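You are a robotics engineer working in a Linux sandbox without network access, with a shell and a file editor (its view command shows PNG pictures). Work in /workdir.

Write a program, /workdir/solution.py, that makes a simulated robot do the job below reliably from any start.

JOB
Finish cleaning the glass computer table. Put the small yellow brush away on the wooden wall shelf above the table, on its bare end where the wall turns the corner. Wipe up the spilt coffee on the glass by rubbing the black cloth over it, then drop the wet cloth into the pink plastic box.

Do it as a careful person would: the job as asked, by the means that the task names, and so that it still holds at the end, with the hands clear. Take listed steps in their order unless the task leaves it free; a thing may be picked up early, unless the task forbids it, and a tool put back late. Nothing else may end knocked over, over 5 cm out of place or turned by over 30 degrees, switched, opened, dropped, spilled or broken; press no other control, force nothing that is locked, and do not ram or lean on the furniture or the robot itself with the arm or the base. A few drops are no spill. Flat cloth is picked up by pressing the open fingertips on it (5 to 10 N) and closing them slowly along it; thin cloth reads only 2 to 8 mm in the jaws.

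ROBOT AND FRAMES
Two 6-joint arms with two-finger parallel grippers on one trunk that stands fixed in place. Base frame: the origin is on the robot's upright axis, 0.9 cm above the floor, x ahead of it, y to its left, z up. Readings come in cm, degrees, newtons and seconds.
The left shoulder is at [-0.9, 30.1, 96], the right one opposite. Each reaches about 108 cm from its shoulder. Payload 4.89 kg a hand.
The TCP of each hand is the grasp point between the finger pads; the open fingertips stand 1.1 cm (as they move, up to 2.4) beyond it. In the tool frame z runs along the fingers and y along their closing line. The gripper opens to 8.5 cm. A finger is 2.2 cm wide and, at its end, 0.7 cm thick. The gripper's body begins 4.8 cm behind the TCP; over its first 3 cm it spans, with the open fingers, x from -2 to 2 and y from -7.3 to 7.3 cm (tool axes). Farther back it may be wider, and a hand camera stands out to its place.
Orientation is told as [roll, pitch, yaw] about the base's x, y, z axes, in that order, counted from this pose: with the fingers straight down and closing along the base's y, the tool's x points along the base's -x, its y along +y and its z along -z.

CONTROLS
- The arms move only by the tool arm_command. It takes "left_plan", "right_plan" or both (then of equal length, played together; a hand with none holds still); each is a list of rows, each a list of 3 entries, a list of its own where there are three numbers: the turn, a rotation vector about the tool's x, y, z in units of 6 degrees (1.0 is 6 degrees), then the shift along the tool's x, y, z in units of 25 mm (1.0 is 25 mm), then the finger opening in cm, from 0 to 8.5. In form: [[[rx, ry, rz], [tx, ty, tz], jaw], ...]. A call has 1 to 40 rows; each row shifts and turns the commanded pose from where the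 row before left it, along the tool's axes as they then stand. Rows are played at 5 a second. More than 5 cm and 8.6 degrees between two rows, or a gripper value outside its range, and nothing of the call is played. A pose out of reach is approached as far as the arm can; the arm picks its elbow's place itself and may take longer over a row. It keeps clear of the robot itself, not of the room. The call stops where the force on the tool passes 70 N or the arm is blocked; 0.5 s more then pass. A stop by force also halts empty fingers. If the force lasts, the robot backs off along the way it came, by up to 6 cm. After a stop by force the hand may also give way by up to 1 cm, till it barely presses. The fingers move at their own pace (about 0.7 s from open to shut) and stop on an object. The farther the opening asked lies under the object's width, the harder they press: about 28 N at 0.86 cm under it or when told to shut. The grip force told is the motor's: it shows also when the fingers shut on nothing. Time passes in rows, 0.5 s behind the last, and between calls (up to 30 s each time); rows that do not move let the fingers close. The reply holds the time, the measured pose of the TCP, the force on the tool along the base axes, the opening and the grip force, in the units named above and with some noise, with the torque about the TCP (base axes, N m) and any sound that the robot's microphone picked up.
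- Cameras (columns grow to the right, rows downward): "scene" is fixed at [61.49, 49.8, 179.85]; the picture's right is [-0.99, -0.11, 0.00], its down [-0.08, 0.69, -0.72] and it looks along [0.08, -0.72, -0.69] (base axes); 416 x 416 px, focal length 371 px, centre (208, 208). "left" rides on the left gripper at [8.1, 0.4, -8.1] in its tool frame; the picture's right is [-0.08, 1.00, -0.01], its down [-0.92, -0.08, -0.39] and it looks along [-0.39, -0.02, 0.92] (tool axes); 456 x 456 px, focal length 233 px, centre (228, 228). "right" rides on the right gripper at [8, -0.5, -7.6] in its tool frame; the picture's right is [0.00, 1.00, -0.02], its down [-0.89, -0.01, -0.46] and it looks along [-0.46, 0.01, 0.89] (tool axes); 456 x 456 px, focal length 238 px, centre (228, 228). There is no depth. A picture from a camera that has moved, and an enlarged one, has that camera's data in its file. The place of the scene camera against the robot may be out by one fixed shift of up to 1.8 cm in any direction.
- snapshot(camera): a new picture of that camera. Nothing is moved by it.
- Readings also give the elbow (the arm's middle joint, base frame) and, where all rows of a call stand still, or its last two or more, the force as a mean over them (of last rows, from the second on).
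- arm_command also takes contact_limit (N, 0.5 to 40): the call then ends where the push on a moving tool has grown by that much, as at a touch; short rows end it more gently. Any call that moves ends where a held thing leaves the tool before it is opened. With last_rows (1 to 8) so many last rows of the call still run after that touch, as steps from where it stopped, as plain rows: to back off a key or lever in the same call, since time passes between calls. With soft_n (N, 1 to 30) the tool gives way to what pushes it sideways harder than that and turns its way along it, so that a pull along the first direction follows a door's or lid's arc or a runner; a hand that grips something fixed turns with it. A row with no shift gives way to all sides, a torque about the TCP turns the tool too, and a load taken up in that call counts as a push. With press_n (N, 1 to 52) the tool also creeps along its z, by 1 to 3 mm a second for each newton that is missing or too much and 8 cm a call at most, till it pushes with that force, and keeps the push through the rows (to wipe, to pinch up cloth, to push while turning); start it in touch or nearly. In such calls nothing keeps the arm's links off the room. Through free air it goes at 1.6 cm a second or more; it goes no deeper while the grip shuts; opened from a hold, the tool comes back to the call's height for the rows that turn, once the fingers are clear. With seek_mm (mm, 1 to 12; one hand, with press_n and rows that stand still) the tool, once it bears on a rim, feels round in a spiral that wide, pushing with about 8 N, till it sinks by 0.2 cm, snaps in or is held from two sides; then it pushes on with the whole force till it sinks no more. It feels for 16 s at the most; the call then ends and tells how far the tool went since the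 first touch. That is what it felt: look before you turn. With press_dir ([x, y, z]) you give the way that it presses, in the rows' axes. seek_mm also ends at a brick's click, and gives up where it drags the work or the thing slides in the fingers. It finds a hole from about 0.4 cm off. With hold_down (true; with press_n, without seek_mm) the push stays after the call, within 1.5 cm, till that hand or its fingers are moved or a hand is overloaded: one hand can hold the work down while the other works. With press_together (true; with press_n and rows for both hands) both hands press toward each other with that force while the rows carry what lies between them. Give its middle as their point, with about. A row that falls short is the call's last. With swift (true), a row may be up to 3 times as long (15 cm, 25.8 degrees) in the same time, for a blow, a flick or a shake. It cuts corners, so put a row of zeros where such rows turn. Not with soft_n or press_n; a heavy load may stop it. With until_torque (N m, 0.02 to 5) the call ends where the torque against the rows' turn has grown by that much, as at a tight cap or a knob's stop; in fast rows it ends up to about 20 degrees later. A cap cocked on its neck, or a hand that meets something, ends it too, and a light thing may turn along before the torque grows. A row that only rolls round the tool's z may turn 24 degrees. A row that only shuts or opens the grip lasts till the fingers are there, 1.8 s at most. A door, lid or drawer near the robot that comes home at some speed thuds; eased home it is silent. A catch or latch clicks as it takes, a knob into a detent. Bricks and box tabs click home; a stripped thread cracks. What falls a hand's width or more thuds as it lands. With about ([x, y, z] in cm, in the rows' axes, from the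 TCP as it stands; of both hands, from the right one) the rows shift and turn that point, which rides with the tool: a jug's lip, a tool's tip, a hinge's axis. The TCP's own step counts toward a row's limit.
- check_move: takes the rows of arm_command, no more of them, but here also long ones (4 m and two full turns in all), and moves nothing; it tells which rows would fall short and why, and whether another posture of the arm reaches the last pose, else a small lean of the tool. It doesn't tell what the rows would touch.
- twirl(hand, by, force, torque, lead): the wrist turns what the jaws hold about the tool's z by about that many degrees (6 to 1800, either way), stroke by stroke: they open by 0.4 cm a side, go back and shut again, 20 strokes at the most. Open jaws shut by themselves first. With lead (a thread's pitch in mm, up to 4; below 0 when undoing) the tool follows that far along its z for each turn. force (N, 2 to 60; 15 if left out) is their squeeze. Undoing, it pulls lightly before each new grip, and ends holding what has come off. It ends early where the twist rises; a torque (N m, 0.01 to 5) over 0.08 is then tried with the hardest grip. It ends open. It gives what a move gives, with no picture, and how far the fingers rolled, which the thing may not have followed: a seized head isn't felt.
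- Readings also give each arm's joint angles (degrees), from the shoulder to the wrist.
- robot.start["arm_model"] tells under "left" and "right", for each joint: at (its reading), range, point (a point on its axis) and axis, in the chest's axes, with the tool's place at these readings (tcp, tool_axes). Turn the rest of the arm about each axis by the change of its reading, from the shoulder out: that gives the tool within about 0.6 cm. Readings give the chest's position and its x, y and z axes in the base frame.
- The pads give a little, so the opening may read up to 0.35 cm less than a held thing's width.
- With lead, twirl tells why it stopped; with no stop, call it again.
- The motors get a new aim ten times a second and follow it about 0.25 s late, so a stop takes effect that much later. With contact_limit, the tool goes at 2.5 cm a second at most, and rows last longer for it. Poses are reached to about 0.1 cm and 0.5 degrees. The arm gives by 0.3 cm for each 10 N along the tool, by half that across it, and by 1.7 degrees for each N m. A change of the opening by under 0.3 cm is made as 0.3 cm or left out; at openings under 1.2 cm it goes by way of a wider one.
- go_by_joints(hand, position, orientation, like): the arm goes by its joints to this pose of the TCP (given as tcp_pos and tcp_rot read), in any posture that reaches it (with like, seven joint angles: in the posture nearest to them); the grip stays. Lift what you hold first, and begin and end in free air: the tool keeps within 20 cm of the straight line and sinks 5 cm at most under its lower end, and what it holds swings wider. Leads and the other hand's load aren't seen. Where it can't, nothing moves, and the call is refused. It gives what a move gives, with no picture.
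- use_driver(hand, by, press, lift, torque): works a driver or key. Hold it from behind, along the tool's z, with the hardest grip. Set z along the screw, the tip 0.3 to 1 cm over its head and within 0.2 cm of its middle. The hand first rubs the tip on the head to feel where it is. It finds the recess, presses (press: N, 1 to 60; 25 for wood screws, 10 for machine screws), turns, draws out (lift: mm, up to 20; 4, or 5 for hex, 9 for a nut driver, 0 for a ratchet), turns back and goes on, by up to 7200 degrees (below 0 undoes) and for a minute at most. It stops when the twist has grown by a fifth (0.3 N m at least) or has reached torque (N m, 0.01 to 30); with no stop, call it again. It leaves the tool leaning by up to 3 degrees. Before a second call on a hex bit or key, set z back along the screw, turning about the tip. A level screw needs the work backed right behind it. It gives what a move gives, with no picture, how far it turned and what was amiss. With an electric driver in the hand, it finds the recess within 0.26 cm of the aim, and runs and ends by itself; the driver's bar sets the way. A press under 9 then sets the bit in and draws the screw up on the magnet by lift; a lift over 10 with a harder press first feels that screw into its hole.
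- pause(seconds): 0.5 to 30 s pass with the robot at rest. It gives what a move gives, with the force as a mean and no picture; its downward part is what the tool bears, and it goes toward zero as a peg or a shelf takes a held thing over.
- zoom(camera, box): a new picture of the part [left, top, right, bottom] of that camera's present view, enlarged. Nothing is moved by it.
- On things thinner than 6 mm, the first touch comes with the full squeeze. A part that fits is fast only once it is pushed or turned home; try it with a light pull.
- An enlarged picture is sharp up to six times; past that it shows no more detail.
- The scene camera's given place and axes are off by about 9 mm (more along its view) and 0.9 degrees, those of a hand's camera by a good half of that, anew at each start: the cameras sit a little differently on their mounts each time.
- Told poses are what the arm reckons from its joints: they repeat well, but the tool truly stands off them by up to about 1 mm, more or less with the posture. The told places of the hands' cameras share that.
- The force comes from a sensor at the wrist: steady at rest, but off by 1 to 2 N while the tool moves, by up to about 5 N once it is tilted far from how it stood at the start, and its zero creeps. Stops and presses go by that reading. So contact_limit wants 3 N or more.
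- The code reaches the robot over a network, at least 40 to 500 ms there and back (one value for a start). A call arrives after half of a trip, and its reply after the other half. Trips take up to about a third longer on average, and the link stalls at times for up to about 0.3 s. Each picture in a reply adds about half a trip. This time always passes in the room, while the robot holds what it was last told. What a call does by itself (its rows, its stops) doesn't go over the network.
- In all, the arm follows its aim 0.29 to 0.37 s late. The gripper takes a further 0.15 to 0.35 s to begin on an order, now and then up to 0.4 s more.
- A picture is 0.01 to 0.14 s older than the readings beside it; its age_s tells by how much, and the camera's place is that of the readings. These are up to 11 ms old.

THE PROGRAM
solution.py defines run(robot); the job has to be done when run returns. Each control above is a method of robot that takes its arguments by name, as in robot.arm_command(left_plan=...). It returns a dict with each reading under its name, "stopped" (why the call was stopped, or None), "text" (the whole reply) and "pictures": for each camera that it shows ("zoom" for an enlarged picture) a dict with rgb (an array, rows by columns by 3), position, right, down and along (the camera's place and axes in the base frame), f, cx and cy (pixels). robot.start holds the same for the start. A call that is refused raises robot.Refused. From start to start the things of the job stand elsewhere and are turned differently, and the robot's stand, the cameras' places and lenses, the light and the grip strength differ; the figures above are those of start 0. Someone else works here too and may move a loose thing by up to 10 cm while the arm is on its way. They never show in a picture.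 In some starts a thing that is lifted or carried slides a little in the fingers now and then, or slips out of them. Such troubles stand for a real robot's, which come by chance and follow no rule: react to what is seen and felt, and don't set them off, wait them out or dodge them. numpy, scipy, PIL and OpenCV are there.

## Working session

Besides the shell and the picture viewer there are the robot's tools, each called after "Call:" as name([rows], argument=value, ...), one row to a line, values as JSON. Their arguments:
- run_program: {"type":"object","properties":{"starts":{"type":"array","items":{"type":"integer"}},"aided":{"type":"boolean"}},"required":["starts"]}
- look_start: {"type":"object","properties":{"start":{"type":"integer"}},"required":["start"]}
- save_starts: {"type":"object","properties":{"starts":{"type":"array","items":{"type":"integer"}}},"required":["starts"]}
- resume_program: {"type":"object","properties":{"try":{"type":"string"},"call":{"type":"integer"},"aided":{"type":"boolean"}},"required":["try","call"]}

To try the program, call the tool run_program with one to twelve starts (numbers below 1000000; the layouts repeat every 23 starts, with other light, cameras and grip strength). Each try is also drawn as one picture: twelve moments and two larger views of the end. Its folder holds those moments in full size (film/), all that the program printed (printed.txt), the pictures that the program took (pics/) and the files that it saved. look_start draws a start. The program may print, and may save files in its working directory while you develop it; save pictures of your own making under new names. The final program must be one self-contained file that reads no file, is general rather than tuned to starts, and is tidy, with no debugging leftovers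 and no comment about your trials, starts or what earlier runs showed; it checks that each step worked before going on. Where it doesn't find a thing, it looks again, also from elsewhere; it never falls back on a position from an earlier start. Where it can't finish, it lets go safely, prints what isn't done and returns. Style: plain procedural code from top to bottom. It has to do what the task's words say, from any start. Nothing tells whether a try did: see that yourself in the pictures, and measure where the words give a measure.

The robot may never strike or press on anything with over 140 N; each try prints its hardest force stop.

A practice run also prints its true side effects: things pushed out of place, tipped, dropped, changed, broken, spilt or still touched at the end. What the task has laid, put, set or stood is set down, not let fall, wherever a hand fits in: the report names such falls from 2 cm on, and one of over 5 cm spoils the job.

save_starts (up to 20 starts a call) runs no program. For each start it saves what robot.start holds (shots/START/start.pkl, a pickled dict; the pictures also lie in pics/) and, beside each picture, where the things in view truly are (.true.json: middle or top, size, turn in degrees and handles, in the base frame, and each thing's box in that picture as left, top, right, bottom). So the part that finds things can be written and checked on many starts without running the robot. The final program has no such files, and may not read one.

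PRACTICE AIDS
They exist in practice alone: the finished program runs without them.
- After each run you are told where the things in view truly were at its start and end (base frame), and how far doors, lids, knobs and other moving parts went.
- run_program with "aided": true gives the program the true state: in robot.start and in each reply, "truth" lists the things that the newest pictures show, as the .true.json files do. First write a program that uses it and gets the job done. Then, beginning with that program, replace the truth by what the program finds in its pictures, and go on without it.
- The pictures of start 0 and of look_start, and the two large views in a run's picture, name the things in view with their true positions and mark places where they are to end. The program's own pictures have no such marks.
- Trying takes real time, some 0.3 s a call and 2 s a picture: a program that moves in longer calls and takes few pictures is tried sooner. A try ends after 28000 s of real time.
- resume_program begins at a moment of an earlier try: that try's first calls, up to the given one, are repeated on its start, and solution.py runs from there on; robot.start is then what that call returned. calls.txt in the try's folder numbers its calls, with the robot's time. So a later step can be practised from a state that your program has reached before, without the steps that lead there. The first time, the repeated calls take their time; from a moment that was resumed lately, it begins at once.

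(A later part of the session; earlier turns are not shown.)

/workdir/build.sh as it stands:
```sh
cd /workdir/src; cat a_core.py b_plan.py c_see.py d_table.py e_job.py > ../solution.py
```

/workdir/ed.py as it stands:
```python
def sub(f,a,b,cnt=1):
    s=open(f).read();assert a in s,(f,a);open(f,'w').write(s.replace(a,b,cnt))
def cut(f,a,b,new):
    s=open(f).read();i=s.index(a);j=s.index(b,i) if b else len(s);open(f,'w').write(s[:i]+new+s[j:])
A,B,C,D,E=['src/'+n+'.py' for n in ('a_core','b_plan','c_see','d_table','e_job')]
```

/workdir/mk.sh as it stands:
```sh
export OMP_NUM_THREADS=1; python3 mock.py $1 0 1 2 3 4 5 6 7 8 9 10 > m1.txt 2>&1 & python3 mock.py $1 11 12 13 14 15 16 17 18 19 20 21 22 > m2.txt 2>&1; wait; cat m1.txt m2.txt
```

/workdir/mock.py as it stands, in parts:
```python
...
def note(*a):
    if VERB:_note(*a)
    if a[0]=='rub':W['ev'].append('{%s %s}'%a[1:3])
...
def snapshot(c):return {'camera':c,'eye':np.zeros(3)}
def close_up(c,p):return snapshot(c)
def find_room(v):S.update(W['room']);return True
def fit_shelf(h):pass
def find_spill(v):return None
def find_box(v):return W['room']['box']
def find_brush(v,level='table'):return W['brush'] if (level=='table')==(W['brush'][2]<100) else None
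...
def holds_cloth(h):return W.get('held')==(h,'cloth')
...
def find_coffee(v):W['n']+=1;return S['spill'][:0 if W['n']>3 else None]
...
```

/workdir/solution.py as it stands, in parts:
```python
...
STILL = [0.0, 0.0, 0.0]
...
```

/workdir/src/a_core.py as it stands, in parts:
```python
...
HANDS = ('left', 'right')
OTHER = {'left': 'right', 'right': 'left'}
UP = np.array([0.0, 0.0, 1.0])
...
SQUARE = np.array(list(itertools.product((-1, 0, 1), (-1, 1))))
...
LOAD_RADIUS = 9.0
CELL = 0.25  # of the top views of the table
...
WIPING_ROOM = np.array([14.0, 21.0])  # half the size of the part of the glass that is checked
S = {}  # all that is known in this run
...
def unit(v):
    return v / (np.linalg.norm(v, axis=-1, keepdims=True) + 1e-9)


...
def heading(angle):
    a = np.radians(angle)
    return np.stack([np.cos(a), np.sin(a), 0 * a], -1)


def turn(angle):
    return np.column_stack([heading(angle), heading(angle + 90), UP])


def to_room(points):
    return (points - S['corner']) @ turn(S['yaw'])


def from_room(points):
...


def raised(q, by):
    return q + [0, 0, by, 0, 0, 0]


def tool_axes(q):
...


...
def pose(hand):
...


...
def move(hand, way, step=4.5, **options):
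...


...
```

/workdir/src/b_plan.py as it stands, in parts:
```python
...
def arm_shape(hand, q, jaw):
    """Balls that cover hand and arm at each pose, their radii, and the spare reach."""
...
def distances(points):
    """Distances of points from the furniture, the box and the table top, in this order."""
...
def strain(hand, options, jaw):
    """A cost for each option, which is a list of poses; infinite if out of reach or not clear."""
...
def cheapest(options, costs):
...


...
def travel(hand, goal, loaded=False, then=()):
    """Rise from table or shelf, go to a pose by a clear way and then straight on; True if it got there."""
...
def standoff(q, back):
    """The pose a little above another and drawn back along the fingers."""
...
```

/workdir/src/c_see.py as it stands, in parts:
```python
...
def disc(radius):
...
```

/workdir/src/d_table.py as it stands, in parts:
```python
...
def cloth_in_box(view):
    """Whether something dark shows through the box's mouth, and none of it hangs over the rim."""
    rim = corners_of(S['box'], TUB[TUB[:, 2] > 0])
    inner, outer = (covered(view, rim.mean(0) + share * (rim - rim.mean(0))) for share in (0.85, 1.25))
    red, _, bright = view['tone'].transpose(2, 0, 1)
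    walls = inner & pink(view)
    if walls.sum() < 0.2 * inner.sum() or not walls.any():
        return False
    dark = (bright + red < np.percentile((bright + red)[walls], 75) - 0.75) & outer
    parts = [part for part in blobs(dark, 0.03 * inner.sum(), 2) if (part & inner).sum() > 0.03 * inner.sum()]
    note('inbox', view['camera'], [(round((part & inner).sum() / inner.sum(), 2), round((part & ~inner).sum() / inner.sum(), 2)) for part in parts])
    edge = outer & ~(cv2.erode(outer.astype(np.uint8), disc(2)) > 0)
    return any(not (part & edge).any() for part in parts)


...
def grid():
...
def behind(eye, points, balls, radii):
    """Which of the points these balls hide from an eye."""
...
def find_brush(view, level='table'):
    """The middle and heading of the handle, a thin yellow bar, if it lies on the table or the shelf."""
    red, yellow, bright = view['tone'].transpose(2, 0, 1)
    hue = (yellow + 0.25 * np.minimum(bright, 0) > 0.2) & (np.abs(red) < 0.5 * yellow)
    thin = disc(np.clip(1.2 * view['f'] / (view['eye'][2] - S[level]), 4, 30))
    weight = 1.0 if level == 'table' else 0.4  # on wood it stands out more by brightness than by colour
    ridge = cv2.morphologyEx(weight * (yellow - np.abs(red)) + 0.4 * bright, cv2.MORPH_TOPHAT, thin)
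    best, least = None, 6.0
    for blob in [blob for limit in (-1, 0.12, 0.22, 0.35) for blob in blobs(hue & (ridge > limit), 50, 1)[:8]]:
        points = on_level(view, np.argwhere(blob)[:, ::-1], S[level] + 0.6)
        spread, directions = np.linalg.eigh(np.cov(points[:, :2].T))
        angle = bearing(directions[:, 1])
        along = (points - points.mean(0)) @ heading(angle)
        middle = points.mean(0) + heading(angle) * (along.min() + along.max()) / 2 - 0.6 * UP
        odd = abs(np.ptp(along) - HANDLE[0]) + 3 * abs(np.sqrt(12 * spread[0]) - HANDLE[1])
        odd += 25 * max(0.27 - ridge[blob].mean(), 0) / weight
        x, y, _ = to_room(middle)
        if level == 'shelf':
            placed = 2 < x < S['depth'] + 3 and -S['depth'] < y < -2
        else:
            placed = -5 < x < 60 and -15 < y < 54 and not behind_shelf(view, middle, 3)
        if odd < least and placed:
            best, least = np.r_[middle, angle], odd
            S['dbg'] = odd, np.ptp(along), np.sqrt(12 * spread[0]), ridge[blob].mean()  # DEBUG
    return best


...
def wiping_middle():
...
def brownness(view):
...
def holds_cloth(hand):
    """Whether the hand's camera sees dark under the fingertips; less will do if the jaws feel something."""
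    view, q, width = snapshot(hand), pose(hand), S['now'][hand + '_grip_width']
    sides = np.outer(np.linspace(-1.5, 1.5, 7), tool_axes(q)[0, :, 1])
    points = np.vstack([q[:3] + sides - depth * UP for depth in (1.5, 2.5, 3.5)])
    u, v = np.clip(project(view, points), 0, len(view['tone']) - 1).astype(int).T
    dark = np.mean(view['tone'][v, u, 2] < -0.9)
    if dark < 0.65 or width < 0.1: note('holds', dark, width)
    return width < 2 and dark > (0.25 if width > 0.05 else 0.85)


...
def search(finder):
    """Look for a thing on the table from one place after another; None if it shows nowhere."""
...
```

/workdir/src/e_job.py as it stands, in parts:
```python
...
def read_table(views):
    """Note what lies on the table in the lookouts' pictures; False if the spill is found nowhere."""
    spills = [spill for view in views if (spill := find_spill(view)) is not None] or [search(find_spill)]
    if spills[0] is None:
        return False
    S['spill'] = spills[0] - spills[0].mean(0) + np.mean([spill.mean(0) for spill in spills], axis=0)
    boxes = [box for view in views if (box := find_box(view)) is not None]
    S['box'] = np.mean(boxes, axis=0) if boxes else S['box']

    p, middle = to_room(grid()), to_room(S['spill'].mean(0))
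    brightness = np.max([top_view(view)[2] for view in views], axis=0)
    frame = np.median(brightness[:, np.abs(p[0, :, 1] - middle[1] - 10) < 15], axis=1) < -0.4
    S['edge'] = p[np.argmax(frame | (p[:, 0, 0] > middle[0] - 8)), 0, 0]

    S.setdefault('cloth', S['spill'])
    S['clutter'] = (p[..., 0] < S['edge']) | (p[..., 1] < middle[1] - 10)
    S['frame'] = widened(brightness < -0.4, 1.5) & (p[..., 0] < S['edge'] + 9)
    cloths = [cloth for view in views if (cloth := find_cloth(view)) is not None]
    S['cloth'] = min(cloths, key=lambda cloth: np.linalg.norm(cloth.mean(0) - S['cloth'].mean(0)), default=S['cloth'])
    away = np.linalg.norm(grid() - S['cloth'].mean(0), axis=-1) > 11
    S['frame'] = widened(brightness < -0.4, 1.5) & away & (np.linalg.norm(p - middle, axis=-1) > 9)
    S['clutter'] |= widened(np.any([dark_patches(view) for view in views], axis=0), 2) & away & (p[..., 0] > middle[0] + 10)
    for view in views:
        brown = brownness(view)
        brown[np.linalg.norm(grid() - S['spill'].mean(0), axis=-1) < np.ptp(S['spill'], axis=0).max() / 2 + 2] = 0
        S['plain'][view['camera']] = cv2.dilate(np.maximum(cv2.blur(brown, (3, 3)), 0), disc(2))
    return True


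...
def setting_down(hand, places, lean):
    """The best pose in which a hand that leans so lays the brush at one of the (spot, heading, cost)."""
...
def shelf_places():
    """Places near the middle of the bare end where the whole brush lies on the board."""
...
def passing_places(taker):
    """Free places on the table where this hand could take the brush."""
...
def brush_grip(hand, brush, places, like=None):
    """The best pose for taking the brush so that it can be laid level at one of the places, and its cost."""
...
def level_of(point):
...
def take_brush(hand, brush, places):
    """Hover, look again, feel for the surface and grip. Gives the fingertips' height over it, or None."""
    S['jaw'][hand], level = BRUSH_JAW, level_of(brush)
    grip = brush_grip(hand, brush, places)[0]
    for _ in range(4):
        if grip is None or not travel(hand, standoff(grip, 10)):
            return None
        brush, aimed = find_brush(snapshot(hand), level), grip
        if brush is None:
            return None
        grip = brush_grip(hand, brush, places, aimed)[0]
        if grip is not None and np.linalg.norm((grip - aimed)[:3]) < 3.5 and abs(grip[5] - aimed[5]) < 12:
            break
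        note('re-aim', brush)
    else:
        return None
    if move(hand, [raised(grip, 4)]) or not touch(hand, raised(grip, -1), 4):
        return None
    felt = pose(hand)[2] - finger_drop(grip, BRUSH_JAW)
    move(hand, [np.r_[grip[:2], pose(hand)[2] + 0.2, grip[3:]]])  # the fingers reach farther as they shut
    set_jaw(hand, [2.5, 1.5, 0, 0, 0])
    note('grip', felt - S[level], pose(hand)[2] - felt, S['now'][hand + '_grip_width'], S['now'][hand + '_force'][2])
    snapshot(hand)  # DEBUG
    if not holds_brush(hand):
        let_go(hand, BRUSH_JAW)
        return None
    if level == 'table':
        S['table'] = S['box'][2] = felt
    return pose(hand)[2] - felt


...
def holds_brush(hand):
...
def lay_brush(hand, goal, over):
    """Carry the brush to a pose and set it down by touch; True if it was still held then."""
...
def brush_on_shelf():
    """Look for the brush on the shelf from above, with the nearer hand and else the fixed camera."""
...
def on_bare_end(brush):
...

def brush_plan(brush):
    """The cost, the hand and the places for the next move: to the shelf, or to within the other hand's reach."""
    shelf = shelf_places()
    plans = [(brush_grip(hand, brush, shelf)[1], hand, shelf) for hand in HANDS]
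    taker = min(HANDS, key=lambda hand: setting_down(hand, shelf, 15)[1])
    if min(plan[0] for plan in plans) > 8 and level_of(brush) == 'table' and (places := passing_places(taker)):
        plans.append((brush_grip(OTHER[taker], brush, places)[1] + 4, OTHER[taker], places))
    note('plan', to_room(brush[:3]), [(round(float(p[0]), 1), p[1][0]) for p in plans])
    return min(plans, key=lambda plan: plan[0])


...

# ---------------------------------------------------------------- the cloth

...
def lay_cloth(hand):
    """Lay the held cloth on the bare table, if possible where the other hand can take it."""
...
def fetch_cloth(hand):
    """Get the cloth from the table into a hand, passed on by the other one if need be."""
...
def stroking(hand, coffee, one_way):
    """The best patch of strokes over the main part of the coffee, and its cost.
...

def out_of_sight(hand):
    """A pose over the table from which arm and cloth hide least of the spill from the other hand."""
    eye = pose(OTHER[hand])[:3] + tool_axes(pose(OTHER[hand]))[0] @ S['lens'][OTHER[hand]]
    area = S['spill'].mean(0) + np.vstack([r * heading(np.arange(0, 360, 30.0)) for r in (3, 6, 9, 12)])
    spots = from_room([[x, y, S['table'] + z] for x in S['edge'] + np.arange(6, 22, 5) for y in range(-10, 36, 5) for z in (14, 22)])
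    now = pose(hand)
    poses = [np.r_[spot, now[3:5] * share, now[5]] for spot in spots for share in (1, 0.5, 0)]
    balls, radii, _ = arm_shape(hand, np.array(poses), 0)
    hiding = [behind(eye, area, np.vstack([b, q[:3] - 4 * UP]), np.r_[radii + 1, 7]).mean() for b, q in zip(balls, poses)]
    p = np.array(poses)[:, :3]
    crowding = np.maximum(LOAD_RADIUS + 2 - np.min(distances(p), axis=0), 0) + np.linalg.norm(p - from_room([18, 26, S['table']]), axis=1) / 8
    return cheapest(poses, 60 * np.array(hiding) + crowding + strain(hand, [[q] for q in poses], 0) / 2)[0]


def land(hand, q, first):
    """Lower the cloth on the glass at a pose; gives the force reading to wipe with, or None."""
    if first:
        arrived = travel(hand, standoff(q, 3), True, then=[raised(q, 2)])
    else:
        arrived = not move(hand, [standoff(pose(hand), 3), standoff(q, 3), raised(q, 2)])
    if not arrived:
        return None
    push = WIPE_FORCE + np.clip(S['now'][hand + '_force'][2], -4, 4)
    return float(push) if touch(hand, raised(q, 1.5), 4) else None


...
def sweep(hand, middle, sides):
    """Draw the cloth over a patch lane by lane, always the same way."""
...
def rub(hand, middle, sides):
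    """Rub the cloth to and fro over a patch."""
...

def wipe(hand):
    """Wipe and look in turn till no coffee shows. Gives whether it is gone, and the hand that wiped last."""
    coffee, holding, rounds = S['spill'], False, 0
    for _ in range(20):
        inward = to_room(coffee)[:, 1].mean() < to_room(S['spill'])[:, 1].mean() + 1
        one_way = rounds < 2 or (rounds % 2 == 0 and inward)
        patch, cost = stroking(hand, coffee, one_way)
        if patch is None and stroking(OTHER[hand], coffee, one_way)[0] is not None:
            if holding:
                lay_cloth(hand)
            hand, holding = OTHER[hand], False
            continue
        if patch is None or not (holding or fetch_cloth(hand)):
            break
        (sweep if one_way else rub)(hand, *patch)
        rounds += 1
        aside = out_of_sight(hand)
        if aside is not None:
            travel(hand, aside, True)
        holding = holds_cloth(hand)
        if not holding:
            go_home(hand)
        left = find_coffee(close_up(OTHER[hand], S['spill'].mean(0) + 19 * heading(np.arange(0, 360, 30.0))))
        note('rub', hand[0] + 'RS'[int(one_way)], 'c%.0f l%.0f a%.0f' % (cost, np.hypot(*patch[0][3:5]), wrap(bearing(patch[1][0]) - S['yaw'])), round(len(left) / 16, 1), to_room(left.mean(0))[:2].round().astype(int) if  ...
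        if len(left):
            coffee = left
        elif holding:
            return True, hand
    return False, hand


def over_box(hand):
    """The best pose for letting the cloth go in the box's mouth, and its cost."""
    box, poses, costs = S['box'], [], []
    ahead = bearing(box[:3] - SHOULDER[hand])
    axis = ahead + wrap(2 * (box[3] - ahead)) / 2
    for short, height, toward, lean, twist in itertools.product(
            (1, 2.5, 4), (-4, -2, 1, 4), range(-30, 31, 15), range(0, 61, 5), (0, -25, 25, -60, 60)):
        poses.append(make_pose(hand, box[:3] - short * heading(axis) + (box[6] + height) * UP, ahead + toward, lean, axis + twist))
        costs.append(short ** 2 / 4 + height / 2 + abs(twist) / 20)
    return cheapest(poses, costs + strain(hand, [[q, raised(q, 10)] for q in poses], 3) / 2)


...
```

View /workdir/pics/m.png

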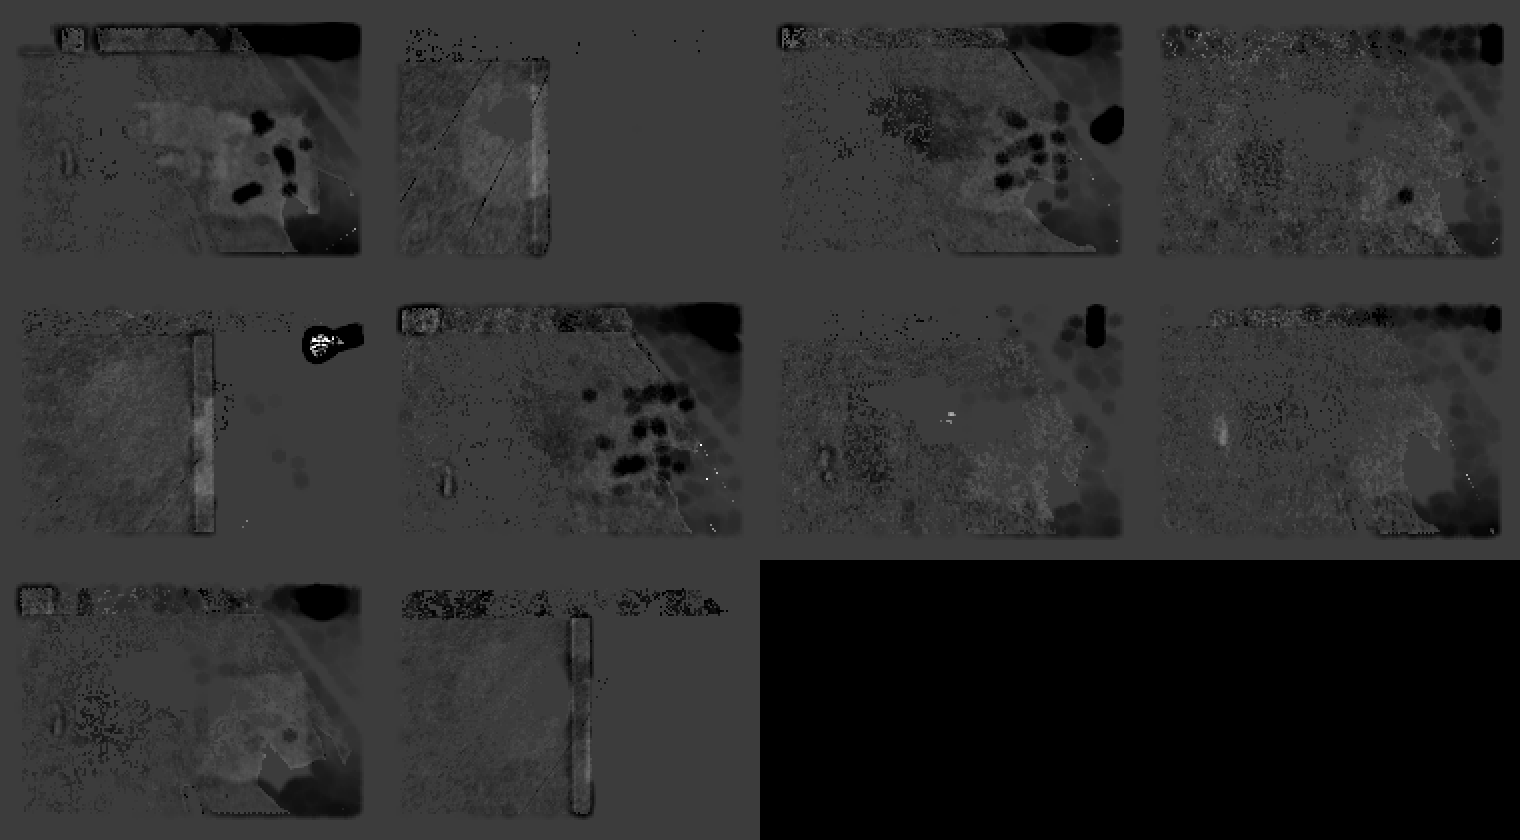

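```bash
cd /workdir && python3 - <<'X'
from ed import *
cut(E,"    for view in views:\n        brown = brownness(view)","    return True\n\n\n# ---------------------------------------------------------------- the brush",'''    covered_up = np.linalg.norm(grid() - S['spill'].mean(0), axis=-1) < np.ptp(S['spill'], axis=0).max() / 2 + 2
    for view in views:
        brown = np.where(covered_up, 0, brownness(view))
        beside = np.percentile(brown[brown.any(1)], 75, axis=0)  # floor and wall run along the table
        brown = np.where(covered_up | ~away, beside, brown)
        S['plain'][view['camera']] = cv2.dilate(np.maximum(cv2.blur(brown, (3, 3)), 0), disc(2))
''')
cut(E,"    for _ in range(4):\n        if grip is None or not travel(hand, standoff(grip, 10)):","    if move(hand, [raised(grip, 4)]) or not touch",'''    for back in (10, 14, 7, 17, 10):
        if grip is None or not (travel(hand, standoff(grip, back)) or travel(hand, standoff(grip, 10))):
            return None
        brush, aimed = find_brush(snapshot(hand), level), grip
        if brush is not None:
            grip = brush_grip(hand, brush, places, aimed)[0]
            if grip is not None and np.linalg.norm((grip - aimed)[:3]) < 3.5 and abs(grip[5] - aimed[5]) < 12:
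                break
        note('re-aim', brush)
    else:
        return None
''')
s=open(E).read().replace("    snapshot(hand)  # DEBUG\n","");open(E,'w').write(s)
cut(E,"def brush_plan","# ---------------------------------------------------------------- the cloth",'''def brush_plan(brush, misses):
    """The cost, the hand and the places for the next move: to the shelf, or to within the other hand's reach."""
    shelf = shelf_places()
    plans = [(brush_grip(hand, brush, shelf)[1] + 5 * misses.count(hand), hand, shelf) for hand in HANDS]
    giver = max(HANDS, key=lambda hand: setting_down(hand, shelf, 15)[1])
    if min(plan[0] for plan in plans) > 7 and level_of(brush) == 'table' and (places := passing_places(OTHER[giver])):
        plans.append((brush_grip(giver, brush, places)[1] + 5 * misses.count(giver) + 4, giver, places))
    note('plan', to_room(brush[:3])[:2], [round(float(p[0]), 1) for p in plans])
    return min(plans, key=lambda plan: plan[0])


def put_brush_away():
    """Take the brush wherever it lies till it is seen where it was set down on the shelf."""
    misses = []
    for _ in range(9):
        brush = search(find_brush)
        if brush is None and (brush := brush_on_shelf()) is None:
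            return False
        cost, hand, places = brush_plan(brush, misses)
        if not np.isfinite(cost):
            return on_bare_end(brush)
        over = take_brush(hand, brush, places)
        if over is None:
            misses.append(hand)
            continue
        misses, taken = [], pose(hand)
        goal = setting_down(hand, places, taken[3:5] @ heading(taken[5])[:2])[0]
        if goal is not None and lay_brush(hand, goal, over):
            if level_of(goal) == 'shelf' and (brush := brush_on_shelf()) is not None and on_bare_end(brush):
                return True
        elif holds_brush(hand) and not lay_brush(hand, taken, over) and holds_brush(hand):
            return False
    return False


''')
cut(E,"def out_of_sight","def land(",'''def hidden(hand, poses, area):
    """For each pose, which points of an area the arm and its cloth hide from the other hand's camera."""
    other = pose(OTHER[hand])
    eye = other[:3] + tool_axes(other)[0] @ S['lens'][OTHER[hand]]
    balls, radii, _ = arm_shape(hand, poses, 0)
    return np.array([behind(eye, area, np.vstack([b, q[:3] - 4 * UP]), np.r_[radii + 1, 6]) for b, q in zip(balls, poses)])


def out_of_sight(hand, area):
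    """A pose over the table from which arm and cloth hide least of an area."""
    spots = from_room([[S['edge'] + x, y, S['table'] + z] for x in range(7, 28, 5) for y in range(-10, 36, 5) for z in (14, 22)])
    now = pose(hand)
    poses = np.array([np.r_[spot, now[3:5] * share, now[5]] for spot in spots for share in (1, 0.5, 0)])
    crowding = np.maximum(LOAD_RADIUS + 2 - np.min(distances(poses[:, :3]), axis=0), 0)
    straying = np.linalg.norm(poses[:, :3] - wiping_middle(), axis=1) / 8
    return cheapest(poses, 40 * hidden(hand, poses, area).mean(1) + crowding + straying + strain(hand, poses[:, None], 0) / 2)[0]


def coffee_left(hand, area):
    """Hold the cloth aside and look with the other hand, till coffee shows or the whole area was seen."""
    for _ in range(3):
        aside = out_of_sight(hand, area)
        if aside is not None:
            travel(hand, aside, True)
        coffee = find_coffee(close_up(OTHER[hand], wiping_middle() + SQUARE * WIPING_ROOM @ turn(S['yaw']).T[:2]))
        area = area[hidden(hand, pose(hand)[None], area)[0]]
        if len(coffee) or len(area) < 10:
            break
        note('unseen', len(area), to_room(pose(hand)[:3]))
    return coffee


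''')
cut(E,"def wipe(hand)","def over_box",'''def wipe(hand):
    """Wipe and look in turn till no coffee shows. Gives whether it is gone, and the hand that wiped last."""
    coffee, holding, areas = S['spill'], False, []
    glass = grid()[::4, ::4]
    touched = np.zeros(glass.shape[:2], bool)
    for _ in range(20):
        inward = to_room(coffee)[:, 1].mean() < to_room(S['spill'])[:, 1].mean() + 1
        one_way = len(areas) < 2 or (len(areas) % 2 == 0 and inward and areas[-1] > 5)
        patch, cost = stroking(hand, coffee, one_way)
        if patch is None and stroking(OTHER[hand], coffee, one_way)[0] is not None:
            if holding:
                lay_cloth(hand)
            hand, holding = OTHER[hand], False
            continue
        if patch is None or not (holding or fetch_cloth(hand)):
            break
        middle, sides = patch
        if one_way:
            sweep(hand, middle, sides)
        else:
            rub(hand, middle, sides)
        apart = np.abs((glass - middle[:3]) @ unit(sides[:, :3]).T) - np.linalg.norm(sides[:, :3], axis=1)
        touched |= apart.max(-1) < 2.5
        left = coffee_left(hand, glass[touched])
        holding = holds_cloth(hand)
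        note('rub', hand[0] + 'RS'[int(one_way)], 'c%.0f' % cost, round(len(left) / 16, 1), to_room(left.mean(0))[:2].round().astype(int) if len(left) else '')
        if holding:
            coffee = left
            areas.append(len(left) * CELL ** 2)
            if areas[-1] == 0 or (len(areas) > 4 and max(areas[-4:]) < 2):  # a speck that stays is under the glass
                return True, hand
    return False, hand


''')
s=open(D).read();s=s.replace("            S['dbg'] = odd, np.ptp(along), np.sqrt(12 * spread[0]), ridge[blob].mean()  # DEBUG\n","");open(D,'w').write(s)
sub(D,"if dark < 0.65 or width < 0.1: note","if (dark < 0.65 or width < 0.1) and width < 2: note")
sub(D,"[(round((part & inner).sum() / inner.sum(), 2), round((part & ~inner).sum() / inner.sum(), 2)) for part in parts]","[int(100 * (part & inner).sum() / inner.sum()) for part in parts]")
X
sh build.sh; sh mk.sh | sed 's/{[^}]*} //g' | cut -c1-200; python3 mock.py -v 0 5 7 | grep -E "unseen|rub"
```

```text
0 t189 cpu11 gap2.7@181[42. 42. 83.]box_cloth/drop_cloth sp-1.0 | r:b l15 >[14, -9, 0] l15 l:c l25 >[42, 42, 9] l30
1 t190 cpu9 gap2.4@183[42. 42. 83.]box_cloth/drop_cloth sp-0.6 | r:b l15 >[14, -9, 0] l15 l:c l25 >[42, 42, 8] l15
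2 t193 cpu18 gap2.6@186[42. 42. 84.]box_cloth/drop_cloth sp-0.9 | r:b l10 >[14, -9, 0] l10 l:c l25 >[42, 42, 9] l30
3 t189 cpu9 gap2.5@182[42. 42. 83.]box_cloth/drop_cloth sp-0.3 | r:b l15 >[14, -11, 0] l15 l:c l25 >[42, 42, 8] l15
4 t188 cpu9 gap3.1@181[43. 42. 83.]box_cloth/drop_cloth sp-0.7 | r:b l25 >[14, -14, 0] l25 l:c l25 >[43, 42, 9] l20
5 t192 cpu27 gap2.1@53[24.  8. 75.]wipe/sweep/press_along/move sp4.6 | r:b l0 >[14, -14, 0] l0 r:c l25 >[42, 42, 9] l0
6 t188 cpu8 gap2.8@181[42. 42. 84.]box_cloth/drop_cloth sp0.7 | r:b l15 >[14, -9, 0] l15 l:c l25 >[42, 42, 9] l20
7 t204 cpu15 gap2.4@198[ 37.  40. 107.]box_cloth/drop_cloth/move sp-0.7 | r:b l10 >[14, -9, 0] l10 r:c l25 >[42, 42, 15] l60
8 t215 cpu9 gap3.0@207[43. 42. 84.]box_cloth/drop_cloth sp0.2 | l:b l0 >[14, 32, 0] l0 r:b l20 >[14, -11, 0] l20 l:c l25 >[43, 42, 9] l25
9 t191 cpu12 gap2.4@184[42. 42. 83.]box_cloth/drop_cloth sp-0.8 | r:b l15 >[14, -11, 0] l15 l:c l25 >[42, 42, 8] l25
10 t190 cpu15 gap2.5@181[43. 42. 85.]box_cloth/drop_cloth/move sp0.3 | r:b l15 >[14, -9, 0] l15 l:c l25 >[43, 42, 10] l35
11 t190 cpu9 gap2.8@183[42. 42. 84.]box_cloth/drop_cloth sp0.2 | r:b l15 >[14, -11, 0] l15 l:c l25 >[42, 42, 9] l20
12 t193 cpu10 gap2.9@186[43. 42. 85.]box_cloth/drop_cloth sp-0.3 | r:b l10 >[14, -9, 0] l10 l:c l25 >[43, 42, 10] l30
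13 t188 cpu8 gap2.4@181[42. 42. 83.]box_cloth/drop_cloth sp-0.9 | r:b l15 >[14, -9, 0] l15 l:c l25 >[42, 42, 8] l15
14 t201 cpu15 gap2.3@194[42. 42. 86.]box_cloth/drop_cloth sp-0.3 | r:b l10 >[14, -9, 0] l10 r:c l25 >[42, 42, 11] l45
15 t189 cpu9 gap2.7@180[43. 42. 84.]box_cloth/drop_cloth/move sp-0.7 | r:b l15 >[14, -11, 0] l15 l:c l25 >[43, 42, 10] l30
16 t191 cpu16 gap2.7@184[43. 42. 85.]box_cloth/drop_cloth sp-0.5 | r:b l15 >[14, -11, 0] l15 l:c l25 >[43, 42, 10] l35
17 t189 cpu9 gap2.3@182[42. 42. 84.]box_cloth/drop_cloth sp-0.4 | r:b l15 >[11, -9, 0] l15 l:c l25 >[42, 42, 8] l30
18 t187 cpu9 gap3.0@180[42. 42. 85.]box_cloth/drop_cloth sp-1.7 | r:b l20 >[14, -11, 0] l20 l:c l25 >[42, 42, 9] l10
19 t190 cpu10 gap2.8@183[43. 42. 84.]box_cloth/drop_cloth sp-0.1 | r:b l15 >[14, -9, 0] l15 l:c l25 >[43, 42, 9] l30
20 t218 cpu11 gap2.7@210[42. 42. 85.]box_cloth/drop_cloth sp-1.4 | l:b l0 >[14, 32, 0] l0 r:b l10 >[14, -9, 0] l10 l:c l25 >[42, 42, 9] l15
21 t192 cpu10 gap2.3@185[42. 42. 83.]box_cloth/drop_cloth sp-0.4 | r:b l10 >[14, -9, 0] l10 l:c l25 >[42, 42, 8] l25
22 t215 cpu11 gap2.4@208[42. 42. 82.]box_cloth/drop_cloth sp0.3 | l:b l0 >[14, 32, 0] l0 r:b l15 >[14, -9, 0] l15 l:c l25 >[42, 42, 8] l20
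77 rub lS c3 77.8 [20, 8]
108 rub lS c3 77.8 [20, 8]
140 rub lS c3 77.8 [20, 8]
172 rub lR c3 0.0 
81 rub rS c13 77.8 [20, 7]
114 rub rS c13 77.8 [20, 7]
148 rub rS c13 77.8 [20, 7]
176 rub rR c13 0.0 
79 rub rS c4 77.8 [19, 8]
114 rub rS c4 77.8 [19, 8]
149 rub rS c4 77.8 [19, 8]
185 rub rR c4 0.0 
```

```bash
cd /workdir && cat > src/x_inject.py <<'E'


# ---- practice only: deliberate drops and wrong first estimates
import sys as _sys
_call,_run,_search,_coffee,_box=call,run,search,find_coffee,box_cloth
J={}
def _stack():
    f,n=_sys._getframe(),[]
    while f: n.append(f.f_code.co_name);f=f.f_back
    return n
def call(name,**a):
    if name=='arm_command':
        st=_stack();key=None
        if 'lay_brush' in st and 'travel' in st: key='brush'
        elif 'press_along' in st: key='stroke'
        elif 'coffee_left' in st: key='aside'
        elif 'drop_cloth' in st and 'travel' in st: key='tobox'
        if J.get(key):
            share=J.pop(key);k=[k for k in a if k.endswith('_plan')][0]
            _call(name,**{**a,k:a[k][:max(1,int(share*len(a[k])))]})
            r=_call(name,**{k:[[STILL,STILL,j] for j in (2.5,2.5,2.5)]})
            if key=='stroke': _call(name,**{k:[[STILL,[0,0,-1.6],2.5]]})
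            r=_call(name,**{k:[[STILL,STILL,0]]*2})
            note('INJECT',key,to_room(pose(k[:-5])[:3])-S['table']*UP)
            return {**r,'stopped':'left the tool'}
    return _call(name,**a)
def search(f):
    r=_search(f);d=J.pop(f.__name__,None)
    if r is not None and d is not None:
        r=r.copy();r[...,:3]+=turn(S['yaw'])@[*d,0];note('OFFSET',f.__name__,d)
    return r
def find_coffee(v):
    J['n']=J.get('n',0)+1
    return _coffee(v)[:0 if J['n']>=2 else None]
def box_cloth(h):
    if 'box' in J: S['box']=S['box']+np.r_[turn(S['yaw'])@[*J['box'],0],0,0,0,0]
    return _box(h)
def run(robot):
    g=np.random.default_rng(int(np.asarray(robot.start['pictures']['scene']['rgb']).sum()))
    off=lambda:(9*heading(g.uniform(0,360))[:2]).round().tolist()
    J.update(brush=float(g.choice([.2,.35,.5,.65,.95])));J[str(g.choice(['stroke','aside']))]=.6
    if g.random()<.6: J['tobox']=round(g.uniform(.3,.9),2)
    else: J['box']=off()
    J[str(g.choice(['find_brush','find_cloth']))]=off()
    print(J);_run(robot)
E
sh build.sh; cat src/x_inject.py >> solution.py
```

```text
(no output)
```

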